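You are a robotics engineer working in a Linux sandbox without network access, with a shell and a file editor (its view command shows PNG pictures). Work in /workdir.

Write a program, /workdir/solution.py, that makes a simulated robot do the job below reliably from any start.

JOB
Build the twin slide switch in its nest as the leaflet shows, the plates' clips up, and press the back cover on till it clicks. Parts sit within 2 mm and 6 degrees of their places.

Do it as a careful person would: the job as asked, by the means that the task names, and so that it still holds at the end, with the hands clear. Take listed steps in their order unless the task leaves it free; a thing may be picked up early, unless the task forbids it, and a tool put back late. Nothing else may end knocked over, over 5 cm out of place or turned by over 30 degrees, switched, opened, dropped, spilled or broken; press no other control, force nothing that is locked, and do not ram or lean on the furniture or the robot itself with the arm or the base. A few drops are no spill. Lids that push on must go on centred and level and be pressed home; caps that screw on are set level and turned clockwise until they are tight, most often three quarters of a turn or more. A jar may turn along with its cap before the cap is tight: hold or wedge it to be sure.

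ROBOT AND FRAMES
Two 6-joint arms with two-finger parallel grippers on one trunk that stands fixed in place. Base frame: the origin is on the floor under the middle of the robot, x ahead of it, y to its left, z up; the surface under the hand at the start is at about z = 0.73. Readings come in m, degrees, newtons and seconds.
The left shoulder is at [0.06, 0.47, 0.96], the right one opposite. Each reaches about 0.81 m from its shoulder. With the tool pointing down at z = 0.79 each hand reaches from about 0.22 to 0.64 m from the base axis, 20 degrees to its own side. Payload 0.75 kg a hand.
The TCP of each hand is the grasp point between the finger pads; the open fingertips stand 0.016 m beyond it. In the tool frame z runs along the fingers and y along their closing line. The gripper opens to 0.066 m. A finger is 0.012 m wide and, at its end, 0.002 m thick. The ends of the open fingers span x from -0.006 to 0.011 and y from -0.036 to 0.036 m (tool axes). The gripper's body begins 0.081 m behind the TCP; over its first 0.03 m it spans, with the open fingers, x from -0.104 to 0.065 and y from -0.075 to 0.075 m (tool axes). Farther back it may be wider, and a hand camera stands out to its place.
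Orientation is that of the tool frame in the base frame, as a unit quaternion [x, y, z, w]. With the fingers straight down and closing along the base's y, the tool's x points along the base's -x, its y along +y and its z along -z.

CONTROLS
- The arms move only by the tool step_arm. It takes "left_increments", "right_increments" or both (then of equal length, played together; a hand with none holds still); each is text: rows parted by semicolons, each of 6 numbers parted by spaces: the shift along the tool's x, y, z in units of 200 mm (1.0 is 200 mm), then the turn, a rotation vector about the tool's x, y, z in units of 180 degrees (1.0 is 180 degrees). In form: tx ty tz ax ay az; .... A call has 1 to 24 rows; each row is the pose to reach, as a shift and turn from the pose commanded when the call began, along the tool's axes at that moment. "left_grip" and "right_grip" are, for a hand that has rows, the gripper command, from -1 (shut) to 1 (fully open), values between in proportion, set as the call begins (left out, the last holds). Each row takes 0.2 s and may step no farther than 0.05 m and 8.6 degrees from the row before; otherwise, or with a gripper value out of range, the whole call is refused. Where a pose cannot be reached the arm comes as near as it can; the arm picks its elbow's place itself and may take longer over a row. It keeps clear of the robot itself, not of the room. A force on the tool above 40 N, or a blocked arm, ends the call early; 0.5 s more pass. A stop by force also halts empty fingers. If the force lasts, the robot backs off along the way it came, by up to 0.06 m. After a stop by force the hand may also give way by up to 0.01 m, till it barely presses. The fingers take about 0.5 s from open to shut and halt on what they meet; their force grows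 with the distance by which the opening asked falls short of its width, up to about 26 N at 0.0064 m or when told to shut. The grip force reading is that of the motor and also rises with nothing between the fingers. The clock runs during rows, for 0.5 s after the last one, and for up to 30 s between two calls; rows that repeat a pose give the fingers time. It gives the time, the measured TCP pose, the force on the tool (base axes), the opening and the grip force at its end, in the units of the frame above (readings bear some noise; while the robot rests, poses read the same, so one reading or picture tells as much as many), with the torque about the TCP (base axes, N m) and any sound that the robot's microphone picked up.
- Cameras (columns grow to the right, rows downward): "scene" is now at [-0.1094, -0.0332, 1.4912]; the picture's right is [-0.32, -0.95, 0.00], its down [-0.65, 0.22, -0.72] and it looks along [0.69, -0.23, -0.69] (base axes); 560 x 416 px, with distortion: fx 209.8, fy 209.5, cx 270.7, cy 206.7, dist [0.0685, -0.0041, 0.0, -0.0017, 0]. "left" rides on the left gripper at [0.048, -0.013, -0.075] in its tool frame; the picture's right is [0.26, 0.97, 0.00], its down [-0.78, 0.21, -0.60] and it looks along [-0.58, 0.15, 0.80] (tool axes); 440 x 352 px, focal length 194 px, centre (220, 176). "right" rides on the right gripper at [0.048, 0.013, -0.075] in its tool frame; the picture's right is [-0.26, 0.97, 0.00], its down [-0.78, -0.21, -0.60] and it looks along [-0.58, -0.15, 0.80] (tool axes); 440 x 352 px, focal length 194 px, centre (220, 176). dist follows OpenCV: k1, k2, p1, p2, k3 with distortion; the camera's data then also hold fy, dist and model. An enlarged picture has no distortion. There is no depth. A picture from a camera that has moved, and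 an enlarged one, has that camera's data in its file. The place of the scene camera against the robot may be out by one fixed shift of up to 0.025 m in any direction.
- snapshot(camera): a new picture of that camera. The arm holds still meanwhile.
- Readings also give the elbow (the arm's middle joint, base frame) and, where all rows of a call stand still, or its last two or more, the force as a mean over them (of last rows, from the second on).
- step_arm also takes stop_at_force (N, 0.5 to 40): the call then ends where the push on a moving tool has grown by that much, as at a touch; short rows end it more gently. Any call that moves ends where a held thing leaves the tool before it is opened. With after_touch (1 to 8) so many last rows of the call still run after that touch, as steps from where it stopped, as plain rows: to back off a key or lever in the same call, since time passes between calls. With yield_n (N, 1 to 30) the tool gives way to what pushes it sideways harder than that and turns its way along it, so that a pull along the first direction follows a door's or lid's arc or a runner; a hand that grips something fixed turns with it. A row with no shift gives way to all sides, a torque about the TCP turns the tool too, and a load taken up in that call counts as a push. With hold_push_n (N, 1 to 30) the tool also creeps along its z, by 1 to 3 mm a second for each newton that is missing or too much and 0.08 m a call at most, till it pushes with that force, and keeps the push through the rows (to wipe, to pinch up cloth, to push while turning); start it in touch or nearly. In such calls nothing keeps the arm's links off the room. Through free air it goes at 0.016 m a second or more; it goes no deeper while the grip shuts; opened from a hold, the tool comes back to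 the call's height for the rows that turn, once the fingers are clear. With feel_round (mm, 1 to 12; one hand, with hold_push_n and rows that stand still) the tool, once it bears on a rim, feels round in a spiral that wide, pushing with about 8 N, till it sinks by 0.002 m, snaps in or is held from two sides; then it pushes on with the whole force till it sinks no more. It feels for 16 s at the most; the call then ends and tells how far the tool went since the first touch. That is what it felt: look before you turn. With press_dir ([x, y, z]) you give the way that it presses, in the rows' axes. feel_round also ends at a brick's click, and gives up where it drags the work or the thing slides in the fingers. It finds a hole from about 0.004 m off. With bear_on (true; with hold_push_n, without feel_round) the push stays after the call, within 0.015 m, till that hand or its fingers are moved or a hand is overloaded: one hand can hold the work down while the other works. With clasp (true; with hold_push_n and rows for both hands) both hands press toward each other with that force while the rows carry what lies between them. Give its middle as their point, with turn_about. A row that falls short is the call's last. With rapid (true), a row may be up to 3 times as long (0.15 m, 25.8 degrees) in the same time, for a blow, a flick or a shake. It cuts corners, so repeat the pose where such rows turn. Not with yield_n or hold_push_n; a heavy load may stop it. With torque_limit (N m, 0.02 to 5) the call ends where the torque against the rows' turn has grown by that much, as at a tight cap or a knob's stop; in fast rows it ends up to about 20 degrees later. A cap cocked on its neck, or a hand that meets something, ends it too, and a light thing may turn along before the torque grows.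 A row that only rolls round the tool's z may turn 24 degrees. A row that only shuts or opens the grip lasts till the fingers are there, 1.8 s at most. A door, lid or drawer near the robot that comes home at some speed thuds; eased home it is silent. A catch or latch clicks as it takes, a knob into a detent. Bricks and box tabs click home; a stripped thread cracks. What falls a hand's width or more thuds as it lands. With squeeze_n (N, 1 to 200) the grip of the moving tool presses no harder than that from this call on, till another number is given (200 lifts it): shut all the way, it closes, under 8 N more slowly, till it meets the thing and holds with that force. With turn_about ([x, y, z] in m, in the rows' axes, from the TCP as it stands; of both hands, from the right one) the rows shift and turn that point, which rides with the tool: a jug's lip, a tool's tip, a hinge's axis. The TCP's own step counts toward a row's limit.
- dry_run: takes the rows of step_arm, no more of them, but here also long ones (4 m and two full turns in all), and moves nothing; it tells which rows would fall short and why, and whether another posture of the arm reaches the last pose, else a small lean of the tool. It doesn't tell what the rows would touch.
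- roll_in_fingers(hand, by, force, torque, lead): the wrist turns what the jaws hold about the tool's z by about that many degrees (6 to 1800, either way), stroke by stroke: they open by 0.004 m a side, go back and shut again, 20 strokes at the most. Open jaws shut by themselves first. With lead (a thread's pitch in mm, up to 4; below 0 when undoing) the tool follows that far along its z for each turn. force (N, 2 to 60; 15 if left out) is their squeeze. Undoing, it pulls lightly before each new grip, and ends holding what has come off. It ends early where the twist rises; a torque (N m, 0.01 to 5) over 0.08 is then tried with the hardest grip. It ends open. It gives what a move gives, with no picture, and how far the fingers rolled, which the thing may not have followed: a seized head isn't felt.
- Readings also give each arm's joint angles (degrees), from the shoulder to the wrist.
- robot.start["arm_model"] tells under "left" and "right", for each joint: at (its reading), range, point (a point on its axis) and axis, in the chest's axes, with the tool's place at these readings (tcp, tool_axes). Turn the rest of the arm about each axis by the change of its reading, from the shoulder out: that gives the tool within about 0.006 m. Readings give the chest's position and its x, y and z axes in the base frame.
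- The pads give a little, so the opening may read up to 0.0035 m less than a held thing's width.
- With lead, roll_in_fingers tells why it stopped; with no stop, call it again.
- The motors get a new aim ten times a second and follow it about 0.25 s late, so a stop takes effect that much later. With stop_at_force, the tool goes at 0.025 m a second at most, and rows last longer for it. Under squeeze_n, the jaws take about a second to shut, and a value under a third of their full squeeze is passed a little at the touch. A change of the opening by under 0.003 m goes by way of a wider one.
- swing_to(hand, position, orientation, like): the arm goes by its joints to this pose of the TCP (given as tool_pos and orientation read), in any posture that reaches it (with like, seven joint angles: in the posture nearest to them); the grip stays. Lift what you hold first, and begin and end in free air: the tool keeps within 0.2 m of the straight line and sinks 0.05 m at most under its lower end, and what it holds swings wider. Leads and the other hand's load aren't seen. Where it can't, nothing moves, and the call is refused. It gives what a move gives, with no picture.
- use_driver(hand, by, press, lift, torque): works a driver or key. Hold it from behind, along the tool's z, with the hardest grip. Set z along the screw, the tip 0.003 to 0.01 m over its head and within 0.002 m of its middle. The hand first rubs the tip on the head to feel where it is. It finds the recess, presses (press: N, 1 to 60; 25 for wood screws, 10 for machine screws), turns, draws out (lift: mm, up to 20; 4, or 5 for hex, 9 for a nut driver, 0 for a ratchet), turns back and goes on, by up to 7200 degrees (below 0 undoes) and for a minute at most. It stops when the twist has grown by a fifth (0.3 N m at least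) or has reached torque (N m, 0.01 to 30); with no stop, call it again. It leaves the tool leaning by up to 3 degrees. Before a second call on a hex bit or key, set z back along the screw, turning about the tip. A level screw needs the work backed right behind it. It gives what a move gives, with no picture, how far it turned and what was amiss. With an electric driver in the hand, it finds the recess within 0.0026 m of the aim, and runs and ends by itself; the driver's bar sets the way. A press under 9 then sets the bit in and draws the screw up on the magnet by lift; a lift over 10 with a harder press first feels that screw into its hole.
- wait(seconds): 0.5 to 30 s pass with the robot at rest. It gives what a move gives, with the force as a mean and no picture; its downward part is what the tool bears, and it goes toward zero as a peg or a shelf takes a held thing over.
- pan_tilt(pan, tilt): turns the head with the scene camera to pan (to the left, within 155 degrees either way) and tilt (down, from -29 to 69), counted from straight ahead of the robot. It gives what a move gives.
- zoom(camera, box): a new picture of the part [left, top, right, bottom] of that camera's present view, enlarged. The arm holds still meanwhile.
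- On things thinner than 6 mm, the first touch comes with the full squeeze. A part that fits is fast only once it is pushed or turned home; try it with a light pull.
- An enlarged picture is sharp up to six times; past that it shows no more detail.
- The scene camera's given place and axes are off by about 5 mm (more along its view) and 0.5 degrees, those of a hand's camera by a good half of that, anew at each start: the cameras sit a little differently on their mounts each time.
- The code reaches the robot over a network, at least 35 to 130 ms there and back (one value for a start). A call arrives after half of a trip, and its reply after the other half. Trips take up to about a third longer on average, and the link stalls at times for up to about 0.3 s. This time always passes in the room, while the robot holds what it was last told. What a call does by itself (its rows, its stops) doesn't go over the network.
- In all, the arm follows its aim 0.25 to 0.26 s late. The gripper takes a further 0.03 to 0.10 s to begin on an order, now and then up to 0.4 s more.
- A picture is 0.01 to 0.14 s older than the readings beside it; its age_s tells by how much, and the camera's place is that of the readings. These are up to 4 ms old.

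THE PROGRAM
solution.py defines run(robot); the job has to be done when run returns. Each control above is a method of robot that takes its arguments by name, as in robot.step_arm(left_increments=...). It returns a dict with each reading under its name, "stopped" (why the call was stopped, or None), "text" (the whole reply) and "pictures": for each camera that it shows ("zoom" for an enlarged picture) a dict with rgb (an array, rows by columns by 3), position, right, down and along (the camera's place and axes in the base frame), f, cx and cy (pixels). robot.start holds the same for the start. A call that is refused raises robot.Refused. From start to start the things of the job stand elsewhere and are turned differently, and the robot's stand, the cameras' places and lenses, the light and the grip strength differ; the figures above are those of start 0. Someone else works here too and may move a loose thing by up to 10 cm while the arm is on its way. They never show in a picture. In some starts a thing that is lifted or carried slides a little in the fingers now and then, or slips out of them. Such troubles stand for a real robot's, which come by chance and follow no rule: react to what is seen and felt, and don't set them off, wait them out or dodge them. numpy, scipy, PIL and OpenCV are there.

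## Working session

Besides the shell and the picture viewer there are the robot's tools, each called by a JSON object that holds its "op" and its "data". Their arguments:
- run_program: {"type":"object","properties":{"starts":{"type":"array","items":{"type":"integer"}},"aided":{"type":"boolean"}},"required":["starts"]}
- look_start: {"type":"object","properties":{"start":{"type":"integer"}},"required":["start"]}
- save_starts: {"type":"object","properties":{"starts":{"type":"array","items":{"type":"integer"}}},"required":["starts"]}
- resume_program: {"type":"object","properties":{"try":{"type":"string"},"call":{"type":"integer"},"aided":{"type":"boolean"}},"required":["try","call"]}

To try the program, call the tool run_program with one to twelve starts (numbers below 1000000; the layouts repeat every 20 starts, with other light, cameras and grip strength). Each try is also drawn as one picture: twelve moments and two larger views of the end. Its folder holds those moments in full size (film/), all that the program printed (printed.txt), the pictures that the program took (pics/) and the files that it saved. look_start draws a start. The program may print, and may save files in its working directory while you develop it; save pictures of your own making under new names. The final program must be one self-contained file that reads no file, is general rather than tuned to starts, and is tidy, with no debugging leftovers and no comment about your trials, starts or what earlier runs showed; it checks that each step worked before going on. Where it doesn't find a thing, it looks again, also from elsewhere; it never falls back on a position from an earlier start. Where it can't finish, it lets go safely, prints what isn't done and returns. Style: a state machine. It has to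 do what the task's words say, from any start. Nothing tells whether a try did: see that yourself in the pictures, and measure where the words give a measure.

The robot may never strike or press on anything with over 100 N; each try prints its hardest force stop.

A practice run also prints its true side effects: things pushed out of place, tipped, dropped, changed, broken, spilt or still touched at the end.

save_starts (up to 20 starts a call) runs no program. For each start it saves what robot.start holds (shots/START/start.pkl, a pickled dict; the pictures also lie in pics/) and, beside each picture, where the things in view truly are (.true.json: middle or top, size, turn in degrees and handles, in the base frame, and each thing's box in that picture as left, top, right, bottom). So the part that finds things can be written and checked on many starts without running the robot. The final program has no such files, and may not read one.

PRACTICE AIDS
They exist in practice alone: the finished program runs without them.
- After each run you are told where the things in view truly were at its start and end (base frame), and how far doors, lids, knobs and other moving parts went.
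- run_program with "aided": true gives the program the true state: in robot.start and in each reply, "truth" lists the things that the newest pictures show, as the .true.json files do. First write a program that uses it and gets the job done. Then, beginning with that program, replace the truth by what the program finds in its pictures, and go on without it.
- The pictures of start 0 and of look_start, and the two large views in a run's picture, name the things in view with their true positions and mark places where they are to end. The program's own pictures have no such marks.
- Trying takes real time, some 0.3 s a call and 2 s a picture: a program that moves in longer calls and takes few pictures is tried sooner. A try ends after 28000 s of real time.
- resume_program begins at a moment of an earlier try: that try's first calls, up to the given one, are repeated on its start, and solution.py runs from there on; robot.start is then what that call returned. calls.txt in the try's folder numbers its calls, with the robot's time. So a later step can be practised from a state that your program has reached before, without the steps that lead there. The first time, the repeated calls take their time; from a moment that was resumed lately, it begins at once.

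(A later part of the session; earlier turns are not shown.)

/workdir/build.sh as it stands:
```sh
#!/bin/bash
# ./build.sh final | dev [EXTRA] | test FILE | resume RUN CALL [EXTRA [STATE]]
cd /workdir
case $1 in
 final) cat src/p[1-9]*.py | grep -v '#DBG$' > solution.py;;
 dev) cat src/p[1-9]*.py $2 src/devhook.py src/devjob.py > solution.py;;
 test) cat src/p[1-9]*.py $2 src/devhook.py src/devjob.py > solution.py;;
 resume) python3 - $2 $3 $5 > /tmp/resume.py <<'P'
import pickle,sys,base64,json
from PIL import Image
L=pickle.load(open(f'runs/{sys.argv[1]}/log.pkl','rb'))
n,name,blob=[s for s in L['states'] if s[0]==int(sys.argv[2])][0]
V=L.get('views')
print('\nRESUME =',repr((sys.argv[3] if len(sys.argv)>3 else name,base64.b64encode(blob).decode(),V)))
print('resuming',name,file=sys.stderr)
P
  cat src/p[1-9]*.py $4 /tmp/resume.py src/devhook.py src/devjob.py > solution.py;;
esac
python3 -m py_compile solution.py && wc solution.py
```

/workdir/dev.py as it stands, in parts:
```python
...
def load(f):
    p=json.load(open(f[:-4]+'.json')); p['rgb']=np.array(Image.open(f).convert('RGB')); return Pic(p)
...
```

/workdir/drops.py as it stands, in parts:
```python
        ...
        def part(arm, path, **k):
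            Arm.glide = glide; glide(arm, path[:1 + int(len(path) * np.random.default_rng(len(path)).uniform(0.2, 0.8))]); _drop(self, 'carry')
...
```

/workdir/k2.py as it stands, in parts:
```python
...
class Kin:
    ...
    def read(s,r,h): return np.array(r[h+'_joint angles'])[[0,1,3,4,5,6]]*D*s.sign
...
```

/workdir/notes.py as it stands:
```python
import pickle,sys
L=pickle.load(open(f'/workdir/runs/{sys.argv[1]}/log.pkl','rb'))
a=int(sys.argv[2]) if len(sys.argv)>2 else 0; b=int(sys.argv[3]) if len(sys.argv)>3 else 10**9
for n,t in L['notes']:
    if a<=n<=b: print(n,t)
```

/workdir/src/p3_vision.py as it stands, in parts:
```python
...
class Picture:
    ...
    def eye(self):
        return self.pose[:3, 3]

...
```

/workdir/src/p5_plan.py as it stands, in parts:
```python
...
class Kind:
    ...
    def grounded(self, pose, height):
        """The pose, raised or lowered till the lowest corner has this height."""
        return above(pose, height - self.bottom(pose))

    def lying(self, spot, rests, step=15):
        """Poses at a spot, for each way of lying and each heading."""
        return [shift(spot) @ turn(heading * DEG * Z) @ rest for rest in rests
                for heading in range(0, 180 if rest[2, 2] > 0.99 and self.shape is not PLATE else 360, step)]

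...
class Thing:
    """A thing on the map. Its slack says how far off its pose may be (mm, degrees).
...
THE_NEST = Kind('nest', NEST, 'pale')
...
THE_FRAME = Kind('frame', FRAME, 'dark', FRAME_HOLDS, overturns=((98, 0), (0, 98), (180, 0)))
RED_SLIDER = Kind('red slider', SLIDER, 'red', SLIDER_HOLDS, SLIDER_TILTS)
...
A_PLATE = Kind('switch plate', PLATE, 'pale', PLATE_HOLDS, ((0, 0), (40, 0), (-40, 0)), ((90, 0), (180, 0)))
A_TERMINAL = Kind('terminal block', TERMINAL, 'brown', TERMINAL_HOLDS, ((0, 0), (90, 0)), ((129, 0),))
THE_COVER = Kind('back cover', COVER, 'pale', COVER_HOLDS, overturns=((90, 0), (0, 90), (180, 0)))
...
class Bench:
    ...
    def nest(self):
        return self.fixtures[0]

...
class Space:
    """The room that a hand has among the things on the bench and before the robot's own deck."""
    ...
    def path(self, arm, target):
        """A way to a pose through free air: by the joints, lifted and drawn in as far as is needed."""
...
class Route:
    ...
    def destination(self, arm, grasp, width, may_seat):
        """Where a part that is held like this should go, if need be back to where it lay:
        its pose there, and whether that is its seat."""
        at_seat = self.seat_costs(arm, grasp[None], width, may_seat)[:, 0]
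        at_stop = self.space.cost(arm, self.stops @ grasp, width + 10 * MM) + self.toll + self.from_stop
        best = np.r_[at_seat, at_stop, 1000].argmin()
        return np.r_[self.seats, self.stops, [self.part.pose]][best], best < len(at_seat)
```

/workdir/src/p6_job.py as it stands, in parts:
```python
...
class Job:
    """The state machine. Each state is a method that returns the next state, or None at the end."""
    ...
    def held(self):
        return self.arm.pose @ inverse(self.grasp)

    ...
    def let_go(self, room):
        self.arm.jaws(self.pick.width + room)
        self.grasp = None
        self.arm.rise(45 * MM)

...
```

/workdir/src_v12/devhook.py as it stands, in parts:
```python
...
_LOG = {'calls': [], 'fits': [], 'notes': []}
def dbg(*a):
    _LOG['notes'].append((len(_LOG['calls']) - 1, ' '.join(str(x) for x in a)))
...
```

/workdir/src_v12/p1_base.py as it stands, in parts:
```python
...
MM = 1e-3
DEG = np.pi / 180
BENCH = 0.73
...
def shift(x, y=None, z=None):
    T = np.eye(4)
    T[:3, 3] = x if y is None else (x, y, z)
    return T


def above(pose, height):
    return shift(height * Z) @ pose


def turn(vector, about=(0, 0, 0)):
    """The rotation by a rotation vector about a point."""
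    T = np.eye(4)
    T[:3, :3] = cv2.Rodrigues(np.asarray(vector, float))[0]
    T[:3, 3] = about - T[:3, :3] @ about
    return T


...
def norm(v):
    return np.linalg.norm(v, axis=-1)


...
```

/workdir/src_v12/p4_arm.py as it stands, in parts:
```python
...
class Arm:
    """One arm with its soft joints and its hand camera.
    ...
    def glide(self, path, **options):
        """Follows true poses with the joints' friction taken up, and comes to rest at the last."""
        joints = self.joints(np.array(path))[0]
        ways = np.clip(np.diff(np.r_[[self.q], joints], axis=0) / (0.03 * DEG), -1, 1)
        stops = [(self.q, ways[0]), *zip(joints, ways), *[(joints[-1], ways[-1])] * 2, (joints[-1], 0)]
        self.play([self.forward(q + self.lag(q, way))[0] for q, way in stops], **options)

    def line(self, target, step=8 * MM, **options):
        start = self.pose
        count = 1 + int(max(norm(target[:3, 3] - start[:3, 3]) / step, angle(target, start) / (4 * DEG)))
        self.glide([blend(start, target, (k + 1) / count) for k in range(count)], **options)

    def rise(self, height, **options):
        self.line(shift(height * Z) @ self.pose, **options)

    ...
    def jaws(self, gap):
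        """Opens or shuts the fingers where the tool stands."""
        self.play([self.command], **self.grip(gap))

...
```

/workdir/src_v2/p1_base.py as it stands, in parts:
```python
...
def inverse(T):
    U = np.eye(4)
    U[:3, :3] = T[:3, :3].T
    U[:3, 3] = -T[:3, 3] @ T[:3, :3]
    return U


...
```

```bash
cd /workdir && cat > upsets.py <<'E'


# ---- practice harness: drops each part once from a tilted hand, and notes how it is held when it is ready to seat
_dropped, _g, _t0 = {}, [], {}
class _Seated(list):
    def __getitem__(s, i):
        return _g[1] if i == -2 else list.__getitem__(s, i)
def _now(): return [c[2]['time_s'] for c in _LOG['calls'] if 'time_s' in c[2]][-1]
Job.base = property(lambda self: self.bench.nest.pose)
Job.along = lambda self, pose: 0.0
_prepare, _carry, _give_up, _choose, _sight_nest = Job.prepare, Job.carry, Job.give_up, Job.choose, Job.sight_nest
def prepare(self):
    p = self.robot.start['left_tool_pos']; _g.append(np.random.default_rng(int(abs(p[0] * 1e4 + p[1] * 1e7 + p[2] * 1e9))))
    _g.append(Thing(THE_NEST, np.eye(4)))
    self.steps = [s for s in self.steps if s.kind in _KINDS]
    return _prepare(self)
def choose(self):
    plain = self.bench.seated
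    self.bench.seated = _Seated(plain)
    try: return _choose(self)
    finally: self.bench.seated = plain
def _next(self):
    self.steps.pop(0); self.effort = self.tries = self.faults = 0; self.bench.standard = 0.56
    return self.choose if self.steps else None
def give_up(self):
    print('GAVE UP', self.steps[0].kind.name); dbg('TROUBLE GAVE UP')
    _give_up(self)
    return _next(self)
def carry(self):
    arm, bench, g, kind = self.arm, self.bench, _g[0], self.part.kind
    if not self.route.destination(arm, self.grasp, self.pick.width, self.pick.final and self.effort < self.PATIENCE)[1]:
        return _carry(self)
    T = [x for c in _LOG['calls'][-3:] for x in c[2].get('truth', []) if kind.name in x['name'] and 'punch' not in x['name']]
    T = max(T, key=lambda x: x['centre'][2]); name = T['name']; space = Space(bench)
    dyaw = (T['yaw'] - np.arctan2(self.held[1, 0], self.held[0, 0]) / DEG + 180) % 360 - 180
    if name in _dropped:
        seen = [round(x['tilt']) for c in _LOG['calls'][_dropped[name]:] for x in c[2].get('truth', []) if x['name'] == name]
        print(name, 'tilts', [t for k, t in enumerate(seen) if not k or abs(t - seen[k - 1]) > 15], 'end', T['tilt'], 'dyaw %.0f' % dyaw if kind is A_PLATE else '', '%.0f s' % (_now() - _t0[name]))
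        k = len(bench.seated); side = np.sign(arm.shoulder[1])
        stops = np.array([above(p, 2 * MM) for x in (0.3, 0.38, 0.46, 0.54) for y in (0.5, 0.58) for p in kind.lying(np.array([x, side * y, BENCH]), kind.rests[:1], 30)])
        cost = space.cost(arm, stops @ self.grasp, Arm.OPEN) + [100 * any(norm(t.centre - p[:3, 3]) < 0.07 for t in bench.things) for p in stops] - 20 * np.abs(stops[:, 1, 3])
        goal = stops[cost.argmin()]
        arm.glide(space.path(arm, above(goal @ self.grasp, 30 * MM))); arm.line(goal @ self.grasp); self.let_go(12 * MM)
        self.part.pose = goal; bench.seated.append(self.part)
        return _next(self)
    for _ in range(3000):
        spot = np.array([g.uniform(0.3, 0.48), g.uniform(-0.25, 0.25), BENCH + g.uniform(0.07, 0.12)])
        pose = shift(spot) @ turn(g.uniform(0, 360) * DEG * Z) @ turn((180 + g.uniform(60, 105)) * DEG * Y) @ turn(g.uniform(0, 360) * DEG * Z)
        if all(norm((t.centre - spot)[:2]) > t.kind.shape.radius + 0.05 for t in bench.things) and (pose @ inverse(self.grasp))[2, 2] < -0.1 and space.cost(arm, above(pose, -15 * MM)[None], Arm.OPEN)[0] < 20: break
    else: dbg('no drop pose'); pose = above(arm.pose, 0.03)
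    arm.rise(60 * MM); arm.glide(space.path(arm, above(pose, 0.06))); arm.line(pose)
    dbg('TROUBLE DROP', name, np.round(self.held[:3, 3] / MM), 'tilt %.0f' % (np.arccos(self.held[2, 2]) / DEG))
    arm.jaws(Arm.OPEN); arm.jaws(Arm.OPEN)
    _dropped[name], _t0[name] = len(_LOG['calls']), _now()
    self.part.pose = kind.grounded(kind.lying(self.held[:3, 3], kind.rests[:1])[0], BENCH); bench.loose.append(self.part)
    self.part.mishaps.append(arm.pose); bench.fallen.add(kind); self.grasp = None; self.effort = 0
    arm.rise(60 * MM)
    return self.choose
_KINDS = (THE_FRAME, RED_SLIDER, A_PLATE, A_TERMINAL, THE_COVER)
Job.prepare, Job.choose, Job.carry, Job.give_up = prepare, choose, carry, give_up
E
python3 - <<'E'
import pickle
L=pickle.load(open('/workdir/runs/039_start100407/log.pkl','rb'))
s=set()
for c in L['calls']:
    for x in c[2].get('truth',[]): s.add(x['name'])
print(s); print([c for c in L['calls'] if c[0]=='zoom'][20][2]['truth'][0])
E
./build.sh dev upsets.py
```

```text
{'back cover', 'punch plate', 'die spring', 'leaflet', 'green slider', 'staked switch plate', 'terminal block', 'nest insert', 'staking punch', 'red slider', 'slide switch frame', 'guide pillar'}
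{'name': 'slide switch frame', 'centre': [0.49, 0.119, 0.756], 'size': [0.059, 0.063, 0.021], 'yaw': 90.0, 'tilt': 0, 'foot_top_z': [0.746, 0.767]}
  2011  13733 109606 solution.py
```

```bash
cd /workdir && cat > a_.py <<'E'
s=open('upsets.py').read()
a=s.index("    if name in _dropped:"); b=s.index("        k = len(bench.seated)")
s=s[:a]+"""    if name in _dropped: print(name[-8:], ' '.join(_trace), 'end', T['tilt'], 'dyaw %.0f' % dyaw if kind is A_PLATE else '', '%.0f s' % (_now() - _t0[name]))
    _trace.clear()
    if _dropped.get(name, 0) >= 1 + (kind in (A_PLATE, A_TERMINAL)):
"""+s[b:]
s=s.replace("_dropped[name], _t0[name] = len(_LOG['calls']), _now()","_dropped[name], _t0[name] = _dropped.get(name, 0) + 1, _now()")
s=s.replace("print('GAVE UP', self.steps[0].kind.name);","print('GAVE UP', self.steps[0].kind.name, ' '.join(_trace[:8])); _trace.clear();")
s+='''_trace, _place = [], Job.place_part
def place_part(self, picture, pose):
    _place(self, picture, pose)
    T = [x for x in _LOG['calls'][picture.tag][2].get('truth', []) if self.part.kind.name in x['name'] and norm(np.array(x['centre']) - self.part.centre) < 0.02]
    t = '%s/%.0f' % (T[0]['tilt'] if T else '-', np.arccos(np.clip(self.part.pose[2, 2], -1, 1)) / DEG)
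    dbg('  TILT true/seen', t)
    if t not in _trace[-1:]: _trace.append(t)
Job.place_part = place_part
'''
open('upsets.py','w').write(s)
E
python3 a_.py; ./build.sh dev upsets.py
```

```text
  2019  13776 110024 solution.py
```

{"op": "run_program", "data": {"starts": [108010,108114,108203,108308], "aided": true}}

```text
start 108010: the program ran to its end; ended at 1488 s after 715 calls; force stops 0; side effects: none; picture: runs/040_start108010/film.png
truly, at the start (base frame, m): slide switch frame middle [0.356, 0.07, 0.74], turned 65.0 degrees; green slider middle [0.395, 0.251, 0.742], turned -99.0 degrees; red slider middle [0.465, 0.116, 0.742], turned -77.0 degrees; staked switch plate middle [0.471, -0.105, 0.746], turned -90.0 degrees; terminal block middle [0.619, -0.131, 0.739], turned 12.0 degrees; staked switch plate middle [0.519, -0.105, 0.746], turned -90.0 degrees; terminal block middle [0.341, -0.098, 0.739], turned -150.0 degrees; back cover middle [0.56, -0.28, 0.742], turned -71.0 degrees; nest insert middle [0.465, -0.395, 0.737], turned -94.0 degrees
truly, at the end (base frame, m): slide switch frame middle [0.367, -0.589, 0.74], turned -180.0 degrees; green slider middle [0.395, 0.251, 0.742], turned -99.0 degrees; red slider middle [0.286, 0.573, 0.742], turned -59.0 degrees; staked switch plate middle [0.367, 0.572, 0.732], turned 60.0 degrees; terminal block middle [0.448, 0.571, 0.739], turned 0.0 degrees; staked switch plate middle [0.242, 0.0, 0.738], turned -8.0 degrees; terminal block middle [0.291, -0.588, 0.739], turned -180.0 degrees; back cover middle [0.53, 0.573, 0.742], turned 30.0 degrees; die spring middle [0.46, -0.695, 0.752], turned -90.0 degrees; nest insert middle [0.465, -0.395, 0.737], turned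 -94.0 degrees; die spring middle [0.46, -0.76, 0.752], turned -90.0 degrees
ch frame 180/180 98/98 end 99  89 s
d slider 90/90 0/0 end 0  88 s
ch plate 0/0 end 1 dyaw 0 81 s
the fingers missed the switch plate
the fingers missed the switch plate
the fingers missed the switch plate
GAVE UP switch plate 180/180 -/180 180/180 -/180 180/180 90/90 0/0
Not done: seating the switch plate, seating the switch plate, seating the terminal block, seating the terminal block, seating the back cover, pressing the cover home.
ch plate 0/0 end 0 dyaw 1 540 s
al block 0/0 end 0  38 s
al block 0/0 end 0  38 s
al block 0/0 end 0  81 s
ck cover 180/180 90/90 end 90  108 s

start 108114: the program ran to its end; ended at 2012 s after 855 calls; force stops 0; side effects: none; picture: runs/040_start108114/film.png
truly, at the start (base frame, m): slide switch frame middle [0.571, 0.126, 0.74], turned 164.0 degrees; green slider middle [0.548, 0.382, 0.742], turned 85.0 degrees; red slider middle [0.354, 0.179, 0.742], turned 119.0 degrees; staked switch plate middle [0.471, -0.105, 0.746], turned -90.0 degrees; terminal block middle [0.585, -0.23, 0.739], turned 151.0 degrees; staked switch plate middle [0.519, -0.105, 0.746], turned -90.0 degrees; terminal block middle [0.402, 0.054, 0.739], turned -35.0 degrees; back cover middle [0.351, -0.231, 0.742], turned -23.0 degrees; nest insert middle [0.465, -0.395, 0.737], turned -94.0 degrees
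truly, at the end (base frame, m): slide switch frame middle [0.296, 0.579, 0.74], turned -151.0 degrees; green slider middle [0.548, 0.382, 0.742], turned 85.0 degrees; red slider middle [0.375, 0.579, 0.743], turned 0.0 degrees; staked switch plate middle [0.242, -0.144, 0.738], turned -160.0 degrees; terminal block middle [0.385, -0.584, 0.739], turned 1.0 degrees; staked switch plate middle [0.454, 0.581, 0.732], turned -90.0 degrees; terminal block middle [0.303, -0.585, 0.739], turned 90.0 degrees; back cover middle [0.463, -0.58, 0.742], turned -30.0 degrees; die spring middle [0.46, -0.695, 0.752], turned -90.0 degrees; die spring middle [0.46, -0.76, 0.752], turned -90.0 degrees; punch plate middle [0.56, -0.735, 0.743], turned -87.0 degrees; nest insert middle [0.465, -0.395, 0.737], turned -94.0 degrees; staking punch middle [0.65, -0.46, 0.758], turned -90.0 degrees; staking punch middle [0.65, -0.42, 0.758], turned -90.0 degrees; guide pillar middle [0.65, -0.38, 0.78], turned -90.0 degrees; guide pillar middle [0.65, -0.34, 0.78], turned -90.0 degrees
ch frame 98/98 0/0 end 0  82 s
d slider 180/180 90/90 0/0 end 0  157 s
ch plate 0/0 end 0 dyaw -1 47 s
ch plate 90/94 90/90 0/0 end 0 dyaw -0 149 s
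no hand can get at the switch plate
the switch plate is nowhere to be seen
the switch plate is nowhere to be seen
no hand can get at the switch plate
GAVE UP switch plate -/90
Not done: seating the switch plate, seating the terminal block, seating the terminal block, seating the back cover, pressing the cover home.
al block 0/1 end 0  37 s
al block 0/0 end 0  84 s
al block 0/0 end 0  128 s
ck cover 180/180 90/90 end 90  98 s

start 108203: the program ran to its end; ended at 1846 s after 796 calls; force stops 0; side effects: sl block1 on the floor; picture: runs/040_start108203/film.png
truly, at the start (base frame, m): slide switch frame middle [0.59, 0.296, 0.74], turned -119.0 degrees; green slider middle [0.505, 0.08, 0.742], turned -33.0 degrees; red slider middle [0.588, 0.145, 0.742], turned 111.0 degrees; staked switch plate middle [0.47, -0.148, 0.746], turned -83.0 degrees; terminal block middle [0.504, -0.312, 0.739], turned -156.0 degrees; staked switch plate middle [0.519, -0.162, 0.746], turned -88.0 degrees; terminal block middle [0.402, -0.091, 0.739], turned -66.0 degrees; back cover middle [0.304, -0.165, 0.742], turned 137.0 degrees; nest insert middle [0.465, -0.445, 0.737], turned -94.0 degrees; guide pillar middle [0.65, -0.39, 0.78], turned -90.0 degrees
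truly, at the end (base frame, m): slide switch frame middle [0.292, -0.58, 0.74], turned 178.0 degrees; green slider middle [0.538, 0.067, 0.742], turned 32.0 degrees; red slider middle [0.367, -0.58, 0.742], turned -152.0 degrees; staked switch plate middle [0.452, -0.579, 0.732], turned -2.0 degrees; terminal block middle [0.325, -0.001, 0.738], turned -2.0 degrees; staked switch plate middle [0.541, -0.582, 0.754], turned 149.0 degrees; terminal block middle [0.284, 0.585, 0.008], turned -143.0 degrees; back cover middle [0.454, -0.496, 0.751], turned 179.0 degrees; nest insert middle [0.465, -0.445, 0.737], turned -94.0 degrees; guide pillar middle [0.65, -0.43, 0.78], turned -90.0 degrees; guide pillar middle [0.65, -0.39, 0.78], turned -90.0 degrees; die spring middle [0.46, -0.745, 0.752], turned -90.0 degrees; punch plate middle [0.56, -0.785, 0.743], turned -87.0 degrees; die spring middle [0.46, -0.81, 0.752], turned -90.0 degrees; leaflet middle [0.827, -0.61, 0.863], turned -90.0 degrees
ch frame 0/0 end 0  119 s
d slider 74/74 0/0 end 0  88 s
ch plate 0/0 end 0 dyaw -1 30 s
ch plate 90/90 0/0 end 0 dyaw -2 105 s
ch plate 0/0 end 1 dyaw -2 154 s
al block 0/0 end 0  42 s
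al block 0/0 end 0  55 s
GAVE UP terminal block 90/90 90/129 90/90 90/129 90/90 90/129 90/90 90/129
Not done: seating the terminal block, seating the back cover, pressing the cover home.
ck cover 180/180 90/90 end 90  122 s

start 108308: the program ran to its end; ended at 287 s after 140 calls; force stops 0; side effects: none; picture: runs/040_start108308/film.png
truly, at the start (base frame, m): slide switch frame middle [0.323, -0.017, 0.74], turned 106.0 degrees; green slider middle [0.611, 0.421, 0.742], turned 148.0 degrees; red slider middle [0.476, 0.267, 0.742], turned -11.0 degrees; staked switch plate middle [0.471, -0.005, 0.746], turned -90.0 degrees; terminal block middle [0.395, 0.11, 0.739], turned -141.0 degrees; staked switch plate middle [0.515, -0.004, 0.746], turned -79.0 degrees; terminal block middle [0.57, 0.165, 0.739], turned 132.0 degrees; back cover middle [0.502, -0.136, 0.742], turned 128.0 degrees; nest insert middle [0.465, -0.295, 0.737], turned -94.0 degrees; guide pillar middle [0.65, -0.24, 0.78], turned -90.0 degrees; guide pillar middle [0.65, -0.28, 0.78], turned -90.0 degrees; leaflet middle [0.755, 0.146, 0.863], turned -78.0 degrees; staking punch middle [0.65, -0.32, 0.758], turned -90.0 degrees
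truly, at the end (base frame, m): slide switch frame middle [0.292, 0.584, 0.74], turned 30.0 degrees; green slider middle [0.611, 0.421, 0.742], turned 148.0 degrees; red slider middle [0.371, 0.582, 0.743], turned 0.0 degrees; staked switch plate middle [0.471, -0.005, 0.746], turned -90.0 degrees; terminal block middle [0.395, 0.11, 0.739], turned -141.0 degrees; staked switch plate middle [0.515, -0.004, 0.746], turned -79.0 degrees; back cover middle [0.502, -0.136, 0.742], turned 128.0 degrees; nest insert middle [0.465, -0.295, 0.737], turned -94.0 degrees; guide pillar middle [0.65, -0.24, 0.78], turned -90.0 degrees; leaflet middle [0.755, 0.146, 0.863], turned -78.0 degrees; guide pillar middle [0.65, -0.28, 0.78], turned -90.0 degrees; die spring middle [0.46, -0.595, 0.752], turned -90.0 degrees; die spring middle [0.46, -0.66, 0.752], turned -90.0 degrees; punch plate middle [0.56, -0.635, 0.743], turned -87.0 degrees
the left arm was held up
ch frame 0/0 end 1  32 s
d slider 0/0 end 0  21 s
art.kind is self.steps[0].kind is A_PLATE and self.sits(self.part.pose, 5)
                                                               ~~~~~~~~~^^^^^^^^^^^^^^^^^^^
  File "solution.py", line 1730, in sits
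    miss = difference(inverse(self.seat(self.steps[0].height)) @ pose, np.eye(4)) / UNITS
                              ~~~~~~~~~^^^^^^^^^^^^^^^^^^^^^^
  File "solution.py", line 1727, in seat
    return min(self.seats(height), key=lambda pose: angle(pose, self.goal))
  File "solution.py", line 1727, in <lambda>
    return min(self.seats(height), key=lambda pose: angle(pose, self.goal))
                                                    ~~~~~^^^^^^^^^^^^^^^^^
  File "solution.py", line 56, in angle
    return np.arccos(np.clip((np.sum(A[:3, :3] * B[:3, :3]) - 1) / 2, -1, 1))
                                                 ~^^^^^^^^
TypeError: 'NoneType' object is not subscriptable
```

```bash
cd /workdir; python3 notes.py 040_start108010 | grep -v "near \|learn\|bias\|candidate\|sink miss\|swing end" | awk '/DROP staked/{c++} c>=2' | cut -c1-200 | head -150
```

```text
238 TROUBLE DROP staked switch plate [ 471. -235.  844.] tilt 100
241 CHOOSE t=532
241   part switch plate pick cost 6.3 right lean 0 (on part 0) width 17 open 29 q [30. 42. 90. -1. 49. 27.]
241 APPROACH t=532
245   located q 0.00 [ 492.8 -222.2  732.4] yaw 90 tilt 180 options -0.07/0.00 0.00/0.00 -0.07/0.00 0.00/0.00 -0.07/0.00
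248   review bac[ 571 -274  743] swi[ 542 -232  732] | dropped bac[ 577 -276  743]
248 CHOOSE t=546
248   part switch plate pick cost 50.1 right lean 36 (on part 145) width 37 open 43 q [ 39.  68.  45. -32.  88. -47.]
248 APPROACH t=546
251   located q 0.81 [ 540.5 -231.7  732.2] yaw 180 tilt 180 options 0.76/0.84 0.76/0.76 0.57/0.64 0.81/0.81
251     face 0.005 seen from -0.99
251   TILT true/seen 180/180
251   pick cost 50.4 right lean 36 (on part 145) width 37 open 43 q [ 39.  66.  47. -32.  86. -47.]
251 GRIP t=559
254   low look q 0.76 [-0.21 -0.31 -0.05 -0.01 -0.02 -0.76]
256   lower_to miss [ 0.    0.19  4.14 -0.16 -0.23  0.07] q [ 39.  66.  47. -32.  87. -47.] travel [-0.25  2.93 -2.    0.74 -0.7  -0.6 ]
257   HIGH [ 0.41  0.39  4.05 -0.05 -0.06  0.18]
258 APPROACH t=571
261   located q 0.81 [ 540.3 -232.   732.3] yaw 178 tilt 180 options 0.75/0.84 0.76/0.76 0.58/0.65 0.81/0.81 0.49/0.76
261     face 0.005 seen from -0.99
261   TILT true/seen 180/180
261   pick cost 50.3 right lean 36 (on part 145) width 37 open 43 q [ 39.  67.  46. -32.  87. -47.]
261 GRIP t=574
264   low look q 0.75 [-0.1   0.05 -0.07 -0.01 -0.02  0.38]
266   lower_to miss [-0.11  0.31  4.11 -0.03 -0.05  0.18] q [ 39.  66.  47. -32.  87. -47.] travel [-0.25  2.93 -2.    0.74 -0.7  -0.6 ]
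267   HIGH [ 0.29  0.5   4.32 -0.   -0.05  0.2 ]
268 APPROACH t=587
271   located q 0.83 [ 540.4 -231.8  732.3] yaw -2 tilt 180 options 0.80/0.87 0.77/0.77 0.58/0.65 0.83/0.83 0.50/0.77
271     face 0.005 seen from -0.99
271   TILT true/seen 180/180
271   pick cost 62.2 right lean 36 (on part 145) width 37 open 43 q [ 39.  67.  46. -32.  87. -47.]
271 GRIP t=591
274   low look q 0.75 [-0.26 -0.12  0.02 -0.01 -0.03  0.16]
276   lower_to miss [ 0.46  0.46  4.02 -0.23 -0.02  0.32] q [ 39.  66.  46. -32.  87. -47.] travel [-0.25  2.93 -2.    0.74 -0.7  -0.6 ]
277   HIGH [ 0.46  0.36  4.02 -0.22  0.06  0.38]
278 APPROACH t=603
281   located q 0.81 [ 540.4 -231.9  732.3] yaw 179 tilt 180 options 0.78/0.85 0.76/0.76 0.58/0.65 0.81/0.81 0.48/0.75
281     face 0.005 seen from -0.99
281   TILT true/seen 180/180
281   pick cost 74.6 right lean 36 (on part 145) width 37 open 43 q [ 39.  66.  47. -32.  86. -47.]
281 GRIP t=607
284   low look q 0.77 [-0.06 -0.24 -0.05 -0.02 -0.03 -0.77]
286   lower_to miss [ 0.5  -0.04  4.1   0.   -0.07 -0.02] q [ 39.  66.  47. -32.  87. -47.] travel [-0.25  2.93 -2.    0.74 -0.7  -0.6 ]
287   HIGH [ 1.    0.15  4.99 -0.05 -0.03  0.06]
288 APPROACH t=620
291   located q 0.82 [ 540.4 -232.   732.3] yaw -2 tilt 180 options 0.78/0.85 0.77/0.77 0.56/0.63 0.82/0.82 0.48/0.75
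291     face 0.005 seen from -0.99
291   TILT true/seen 180/180
291   pick cost 87.6 right lean 36 (on part 145) width 37 open 43 q [ 39.  67.  46. -32.  87. -47.]
291 GRIP t=624
294   low look q 0.81 [-0.15  0.05 -0.1  -0.02 -0.02  0.33]
296   lower_to miss [-0.38  0.38  3.91  0.09 -0.17  0.09] q [ 39.  66.  47. -32.  87. -47.] travel [-0.25  2.93 -2.    0.74 -0.7  -0.6 ]
297   HIGH [-0.16  0.18  4.9   0.09 -0.02  0.03]
298 APPROACH t=636
301   located q 0.82 [ 540.6 -231.7  732.4] yaw -2 tilt 180 options 0.77/0.84 0.77/0.77 0.58/0.65 0.82/0.82 0.49/0.76
301     face 0.005 seen from -0.99
301   TILT true/seen 180/180
301   pick cost 98.4 right lean 36 (on part 145) width 37 open 43 q [ 39.  67.  46. -32.  87. -47.]
301 GRIP t=640
304   low look q 0.76 [-0.48 -0.2   0.04 -0.01 -0.03  0.24]
306   lower_to miss [ 0.11  0.16  3.76  0.04 -0.06  0.03] q [ 39.  66.  47. -32.  87. -47.] travel [-0.25  2.93 -2.    0.74 -0.7  -0.6 ]
307   HIGH [0.53 0.55 5.06 0.09 0.05 0.04]
308 APPROACH t=652
311   located q 0.81 [ 540.6 -231.6  732.3] yaw -1 tilt 180 options 0.75/0.82 0.75/0.75 0.57/0.64 0.81/0.81 0.48/0.75
311     face 0.005 seen from -0.99
311   TILT true/seen 180/180
311   pick cost 110.6 right lean 36 (on part 145) width 37 open 43 q [ 39.  67.  46. -32.  87. -47.]
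311 GRIP t=655
314   low look q 0.78 [-0.42 -0.35 -0.11 -0.02 -0.02 -0.  ]
316   lower_to miss [ 0.15  0.19  4.09  0.09 -0.05 -0.13] q [ 39.  66.  46. -32.  87. -47.] travel [-0.25  2.93 -2.    0.74 -0.7  -0.6 ]
317   HIGH [ 0.38  0.1   4.88  0.02  0.05 -0.11]
318 APPROACH t=669
321   located q 0.84 [ 540.4 -231.9  732.3] yaw 179 tilt 180 options 0.77/0.84 0.78/0.78 0.58/0.65 0.84/0.84 0.49/0.76
321     face 0.005 seen from -0.99
321   TILT true/seen 180/180
321   pick cost 122.7 right lean 36 (on part 145) width 37 open 43 q [ 39.  67.  46. -32.  87. -47.]
321 GRIP t=672
324   low look q 0.76 [-0.21 -0.32 -0.14 -0.02 -0.01  0.31]
326   lower_to miss [ 0.59  0.61  4.05 -0.01  0.2   0.41] q [ 39.  66.  47. -32.  87. -48.] travel [-0.25  2.93 -2.    0.74 -0.7  -0.6 ]
327   HIGH [ 0.89  0.7   5.05 -0.1   0.34  0.52]
328 APPROACH t=684
331   located q 0.83 [ 540.2 -231.8  732.3] yaw 179 tilt 180 options 0.79/0.86 0.77/0.77 0.57/0.64 0.83/0.83 0.50/0.77
331     face 0.005 seen from -0.99
331   TILT true/seen 180/180
331   pick cost 135.3 right lean 36 (on part 145) width 37 open 43 q [ 39.  67.  46. -32.  87. -47.]
331 GRIP t=688
334   low look q 0.74 [ 0.01  0.04 -0.15 -0.01 -0.01  0.11]
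336   lower_to miss [-0.08  0.56  4.05  0.01 -0.04  0.11] q [ 39.  66.  47. -32.  87. -47.] travel [-0.25  2.93 -2.    0.74 -0.7  -0.6 ]
338   gap 0.0 of 37.2
338 TROUBLE the fingers missed the switch plate
338 RECOVER t=698
342 CHOOSE t=704
342   part switch plate pick cost 88.0 right lean 35 (on part 145) width 37 open 49 q [13. 46. 85. 46. 51. 70.]
342 APPROACH t=704
346   located q 0.77 [ 560.1 -235.4  732.4] yaw 10 tilt 180 options 0.70/0.77 0.71/0.71 0.60/0.67 0.77/0.77 0.43/0.70
346     face 0.009 seen from -1.00
346   TILT true/seen -/180
346   pick cost 121.3 right lean 36 (on part 145) width 37 open 43 q [ 38.  64.  53. -36.  78. -54.]
346 APPROACH t=716
350   located q 0.78 [ 559.9 -235.5  732.4] yaw -169 tilt 180 options 0.74/0.81 0.74/0.74 0.53/0.60 0.78/0.78 0.47/0.74
350     face 0.010 seen from -0.99
350   TILT true/seen -/180
350   pick cost 115.8 right lean 36 (on part 145) width 37 open 43 q [ 38.  63.  54. -36.  77. -55.]
350 GRIP t=732
353   low look q 0.75 [ 0.12 -0.04 -0.03 -0.01 -0.02  0.28]
355   lower_to miss [ 0.37  0.29  3.93  0.05 -0.21  0.1 ] q [ 38.  63.  54. -37.  77. -55.] travel [-0.25  2.85 -1.8   0.72 -0.76 -0.6 ]
357   gap 0.0 of 37.2
357 TROUBLE the fingers missed the switch plate
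357 RECOVER t=745
361 CHOOSE t=750
361   part switch plate pick cost 93.9 right lean 36 (on part 145) width 37 open 43 q [12. 49. 79. 44. 55. 62.]
361 APPROACH t=750
365   located q 0.84 [ 579.7 -229.9  732.4] yaw 14 tilt 180 options 0.79/0.86 0.76/0.76 0.55/0.62 0.84/0.84 0.46/0.73
365     face 0.009 seen from -0.99
365   TILT true/seen 180/180
365   pick cost 112.3 right lean 36 (on part 145) width 37 open 43 q [ 38.  67.  47. -37.  78. -60.]
365 APPROACH t=764
369   located q 0.81 [ 579.5 -229.5  732.5] yaw 14 tilt 180 options 0.74/0.81 0.75/0.75 0.55/0.62 0.81/0.81 0.49/0.76
369     face 0.010 seen from -0.99
369   TILT true/seen 180/180
369   pick cost 111.6 right lean 36 (on part 145) width 37 open 43 q [ 38.  67.  47. -37.  78. -60.]
369 GRIP t=780
372   low look q 0.77 [ 0.04 -0.3  -0.28 -0.03 -0.    0.69]
374   lower_to miss [ 0.09  0.29  4.23 -0.13 -0.25  0.03] q [ 38.  66.  48. -37.  78. -60.] travel [-0.25  2.79 -1.8   0.74 -0.83 -0.6 ]
376   gap 0.0 of 37.2
376 TROUBLE the fingers missed the switch plate
376 RECOVER t=791
380 CHOOSE t=797
380   part switch plate pick cost 87.9 right lean 35 (on part 145) width 37 open 49 q [12. 60. 57. 36. 72. 69.]
380 APPROACH t=797
384   located q 0.55 [ 601.1 -230.5  732.3] yaw -164 tilt 180 options 0.52/0.61 0.52/0.52 0.39/0.46 0.55/0.55 0.25/0.52
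384     face 0.007 seen from -1.00
384   TILT true/seen -/180
384   pick TWIST15 cost 170.0 right lean 15 (on part 165) width 17 open 36 q [ 23.  53.  68.   2.  46. -13.]
384 APPROACH t=811
387   located q 0.81 [ 606.  -228.6  732.3] yaw -163 tilt 180 options 0.74/0.81 0.70/0.70 0.42/0.49 0.81/0.81 0.40/0.67
387     face 0.006 seen from -0.87
387   TILT true/seen -/180
387   pick cost 148.0 right lean 20 (on part 160) width 17 open 29 q [25. 51. 72. -5. 38.  8.]
387 GRIP t=821
390   low look q 0.87 [-0.14 -0.61  0.12  0.03 -0.01 -0.46]
392   lower_to miss [ 0.38  0.41  2.46  0.17 -0.32 -0.06] q [25. 51. 73. -5. 37.  9.] travel [-0.25  2.86 -1.4   1.12 -0.68 -0.87]
394   gap 15.299999999999999 of 16.9
394 LIFT t=832
397   in hand q 0.70 moved [-0.35 -0.26 -0.21 -0.1  -0.19 -0.21] gap 15.3
397 CARRY t=836
398 SET_DOWN t=842
400   in hand q 0.82 moved [-0.2   0.01 -0.07  0.   -0.87  0.02] gap 15.3
402   lower_to miss [-0.67 -0.76 -0.05  0.04  0.17 -0.26] q [ 66.  48.  78. -25.  49.  79.] travel [-0.25  2.92 -1.4   0.68 -0.73 -0.6 ]
405   FELT bench at 1.7
```

```bash
cd /workdir && export OMP_NUM_THREADS=1 OPENBLAS_NUM_THREADS=1; cat multi.py; python3 multi.py 040_108010@251 040_108010@254 040_108010@372 040_108010@365;  python3 notes.py 040_start108010 | grep -v "near \|learn\|bias\|candidate\|sink miss\|swing end" | awk '/DROP staked/{c++} c>=2' | cut -c1-200 | sed -n 150,260p
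```

```text
# python3 multi.py RUN@tag ... : overlays from several runs (best-quality fit of each shape)
from d2 import *
def sh(n): return Fingers(n[1]) if isinstance(n,tuple) else globals()[n]
ims=[]; W=int(os.environ.get('W',420)); G=float(os.environ.get('G',1.3))
for a in sys.argv[1:]:
    run,tag=a.split('@'); tag=int(tag); run=run if 'start' in run else run.replace('_','_start'); L=pickle.load(open(f'runs/{run}/log.pkl','rb'))
    Zs=dict(zip([n for n,c in enumerate(L['calls']) if c[0]=='zoom'],zooms(run)))
    pic=load(Zs[tag]); rs=[r for r in L['fits'] if r['tag']==tag]
    fits={str(r['shape']):r for r in (rs if os.environ.get('LAST') else sorted(rs,key=lambda r:r['q']))} if not os.environ.get('RAW') else {}
    im=(255*(pic.rgb/255.)**(1/G)).astype(np.uint8); s=W/im.shape[1]; im=cv2.resize(im,None,fx=s,fy=s,interpolation=cv2.INTER_CUBIC); txt=a[4:]
    for k,r in enumerate(fits.values()):
        pic.pose=r['cam']; others=[(sh(n),T) for n,T in r['others']]
        P,E,w,_=edges_in_view(pic,sh(r['shape']),r['pose'],others)
        for p in pic.pixels(apply(r['pose'],P)):
            cv2.circle(im,tuple((((p+.5)*s-.5)*16).astype(int)),10,[(255,0,255),(255,0,0),(0,255,255),(255,255,0)][k%4],-1,cv2.LINE_AA,4)
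        txt+=' %s%.2f'%(str(r['shape'])[:2],r['q'])
    cv2.putText(im,txt,(3,14),0,.45,(0,0,0),3); cv2.putText(im,txt,(3,14),0,.45,(255,255,255),1); ims.append(im)
if os.path.exists('/tmp/m.png'): os.remove('/tmp/m.png')
sheet(ims,min(len(ims),int(os.environ.get('C',1700//W))))
405   FELT bench at 1.7
408 CHOOSE t=852
408   part switch plate pick cost 34.6 right lean 40 (on part 140) width 37 open 49 q [ 50.  43. 101.  80.  26.  64.]
408 APPROACH t=852
411   located q 0.71 [343.3   1.6 732.3] yaw -1 tilt 180 options 0.66/0.73 0.67/0.67 0.51/0.66 0.71/0.71 0.50/0.77
411     face 0.005 seen from -0.98
411   TILT true/seen -/180
411   pick cost 34.7 right lean 40 (on part 140) width 37 open 49 q [ 50.  43. 101.  82.  26.  63.]
411 GRIP t=860
414   low look q 0.88 [ -0.27   1.19  -1.12 -15.4   -0.92   0.34]
416   lower_to miss [-0.67 -1.16  1.94 -0.04  0.08 -0.07] q [ 54.  43.  92.  29.  29. 117.] travel [ 0.25  3.05 -1.4  -0.73 -0.82  0.6 ]
418   gap 35.6 of 37.2
418 LIFT t=872
421   in hand q 0.68 moved [-0.69  0.05  0.28 -0.03 -0.06  0.12] gap 35.6
421 CARRY t=876
423 SET_DOWN t=887
425   in hand q 0.81 moved [-1.21 -0.09  2.    0.02 -0.01 -0.02] gap 35.6
427   lower_to miss [-1.53 -1.21 -0.23 -0.17  0.27 -0.02] q [  47.   42.  107.  104.   34. -141.] travel [ 0.25  2.99 -1.8  -0.81 -0.93  0.75]
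431   FELT bench at 0.1
434 CHOOSE t=898
434   part switch plate pick cost 23.9 left lean 55 (on part 35) width 37 open 49 q [-46.  48. 100. -99.  41. 136.]
434 APPROACH t=898
440   located q 0.66 [341.7   9.3 731.9] yaw -0 tilt 180 options 0.04/0.11 0.58/0.58 0.36/0.43 0.66/0.66 0.42/0.69
440     face 0.003 seen from -0.65
440   TILT true/seen 180/180
440   pick cost 37.5 right lean 50 (on part 130) width 37 open 49 q [  49.   45.  103.  105.   33. -141.]
440 APPROACH t=917
446   located q 0.86 [342.5   6.4 732.9] yaw 180 tilt 180 options 0.80/0.87 0.72/0.72 0.21/0.28 0.86/0.86 0.65/0.72
446     face 0.009 seen from -0.62
446   TILT true/seen 180/180
446   pick cost 34.7 right lean 50 (on part 130) width 37 open 49 q [  48.   45.  104.  105.   33. -141.]
446 GRIP t=938
449   low look q 0.87 [-0.13  0.72  0.3  -0.02 -0.03  0.18]
451   lower_to miss [-0.42 -0.83  1.04 -0.06  0.29  0.24] q [  48.   45.  104.  104.   34. -140.] travel [ 0.4   2.9  -1.4   1.12 -1.1  -1.73]
453   gap 35.8 of 37.2
453 LIFT t=950
456   in hand q 0.97 moved [ 0.07 -0.06 -0.07  0.05 -0.9   0.05] gap 35.8
456 CARRY t=954
458 SET_DOWN t=963
460   in hand q 0.72 moved [-0.03 -0.04  0.11 -0.02  0.16  0.08] gap 35.8
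462   lower_to miss [-1.24 -0.91  0.2   0.12 -0.02  0.27] q [ 49.  41. 104.  83.  27.  60.] travel [ 0.25  3.07 -1.4   0.76 -0.77 -1.07]
464   FELT bench at -0.6
467 CHOOSE t=973
467   part switch plate pick cost 23.9 left lean 55 (on part 35) width 37 open 49 q [-47.  48.  99. -98.  41. 136.]
467 APPROACH t=973
473   located q 0.59 [341.8   1.3 737.3] yaw -0 tilt 90 options 0.44/0.55 0.34/0.34 0.23/0.30 0.56/0.59 0.35/0.47
473     face 0.293 seen from -0.78
473   TILT true/seen 90/90
473   pick cost 23.9 left lean 55 (on part 35) width 37 open 49 q [-46.  48. 100. -98.  41. 137.]
473 GRIP t=992
476   low look q 0.85 [-0.3  -0.69  0.25 -0.02 -0.16 -0.25]
478   lower_to miss [-0.91  0.75  0.31 -0.04 -0.13 -0.01] q [-46.  48. 100. -99.  41. 137.] travel [-0.25  2.98 -1.4  -1.09 -0.73  1.8 ]
480   gap 36.3 of 37.2
480 LIFT t=1003
483   in hand q 0.89 moved [-0.16  0.27  0.12 -0.52  0.34  0.5 ] gap 36.3
483 CARRY t=1007
485 SET_DOWN t=1015
487   in hand q 0.67 moved [ 0.54 -0.04  0.69  0.23 -0.1  -0.27] gap 35.6
489   lower_to miss [-0.03  0.12  1.11 -0.03 -0.16 -0.08] q [-53.  55.  70.  17.  86.  31.] travel [ 0.4   3.15 -1.8  -0.88 -0.74  0.89]
492   FELT bench at 1.1
495 CHOOSE t=1025
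495   part switch plate pick cost 2.3 left lean 20 (on part 20) width 17 open 29 q [-53.  32. 115.  40.  25.  95.]
495 APPROACH t=1025
498   located q 0.86 [373.2 183.3 732.3] yaw 1 tilt 0 options 0.80/0.87 0.86/0.86 0.74/0.81 0.82/0.82 0.70/0.88
498     face 0.235 seen from 0.99
498   TILT true/seen 0/0
498   pick cost 2.4 left lean 20 (on part 20) width 17 open 29 q [-53.  32. 115.  40.  26.  94.]
498 GIVE_UP t=1032
498 TROUBLE GAVE UP
500 CHOOSE t=1044
500   part switch plate pick cost 0.7 left lean 15 (on part 15) width 17 open 29 q [-51.  32. 112.  27.  28. 108.]
500 APPROACH t=1044
504   located q 0.88 [373.2 183.5 732.3] yaw 2 tilt 0 options 0.82/0.89 0.88/0.88 0.73/0.80 0.84/0.84 0.80/0.87
504     face 0.243 seen from 0.99
504   TILT true/seen 0/0
504   pick cost 0.7 left lean 15 (on part 15) width 17 open 29 q [-51.  32. 112.  27.  28. 108.]
504 GRIP t=1055
507   low look q 0.91 [-0.44 -0.46  0.23 -0.03 -0.1  -0.21]
509   lower_to miss [-0.69  0.45  1.18  0.01 -0.05  0.09] q [-51.  32. 113.  27.  28. 107.] travel [ 0.25  3.66 -1.6  -0.62 -0.66  0.61]
511   gap 15.5 of 16.9
511 LIFT t=1065
514   in hand q 0.89 moved [-0.1   0.13 -0.39 -0.07 -0.18  0.  ] gap 15.5
514 CARRY t=1069
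519 CHOOSE t=1083
519   part terminal block pick cost 3.5 right lean 35 (on part 35) width 17 open 29 q [  35.   59.   62.  -28.   30. -139.]
519 APPROACH t=1083
524   located q 0.88 [ 630.  -125.3  739.4] yaw 12 tilt 2 options 0.81/0.88 0.81/0.81
524   TILT true/seen 0/2
524   pick cost 3.7 right lean 36 (on part 35) width 17 open 29 q [  35.   58.   65.  -29.   27. -136.]
524 GRIP t=1099
527   low look q 0.81 [-0.23 -0.12 -0.11  0.14  0.01 -0.11]
529   lower_to miss [-0.44  0.08  1.91 -0.15 -0.24  0.05] q [  35.   57.   66.  -30.   27. -135.] travel [-0.25  2.73 -1.4   0.89 -1.05 -0.6 ]
531   gap 15.4 of 16.8
531 LIFT t=1108
534   in hand q 0.80 moved [ 0.2  -0.12 -0.2   0.04 -0.01  0.46] gap 15.4
534 CARRY t=1112
538 TROUBLE DROP terminal block [ 343. -178.  811.] tilt 108
541 CHOOSE t=1132
541   part terminal block pick cost 3.5 right lean 35 (on part 35) width 17 open 29 q [36. 50. 81. 19. 80. 24.]
541 APPROACH t=1132
545   located q 0.01 [ 361.3 -189.6  738.4] yaw 151 tilt 90 options -0.06/0.01 0.01/0.01 -0.04/0.03 -0.06/0.01
548   review ter[ 418 -199  739] | dropped swi[255   9 738]
548 CHOOSE t=1147
548   part terminal block pick cost 3.5 right lean 35 (on part 35) width 17 open 29 q [32. 62. 57. 10. 96. 15.]
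548 APPROACH t=1147
551   located q 0.87 [ 416.8 -198.6  739. ] yaw 13 tilt 0 options 0.81/0.88 0.87/0.87 0.59/0.66
551   TILT true/seen 0/0
551   pick cost 3.5 right lean 35 (on part 35) width 17 open 29 q [32. 62. 57. 10. 96. 15.]
551 GRIP t=1153
554   low look q 0.84 [ 0.76  0.02  0.23 -0.01  0.06  0.16]
556   lower_to miss [-0.15 -0.16  0.77  0.01  0.14  0.11] q [32. 62. 56. 10. 97. 14.] travel [-0.4   3.2  -1.8   0.89 -0.7  -1.14]
```

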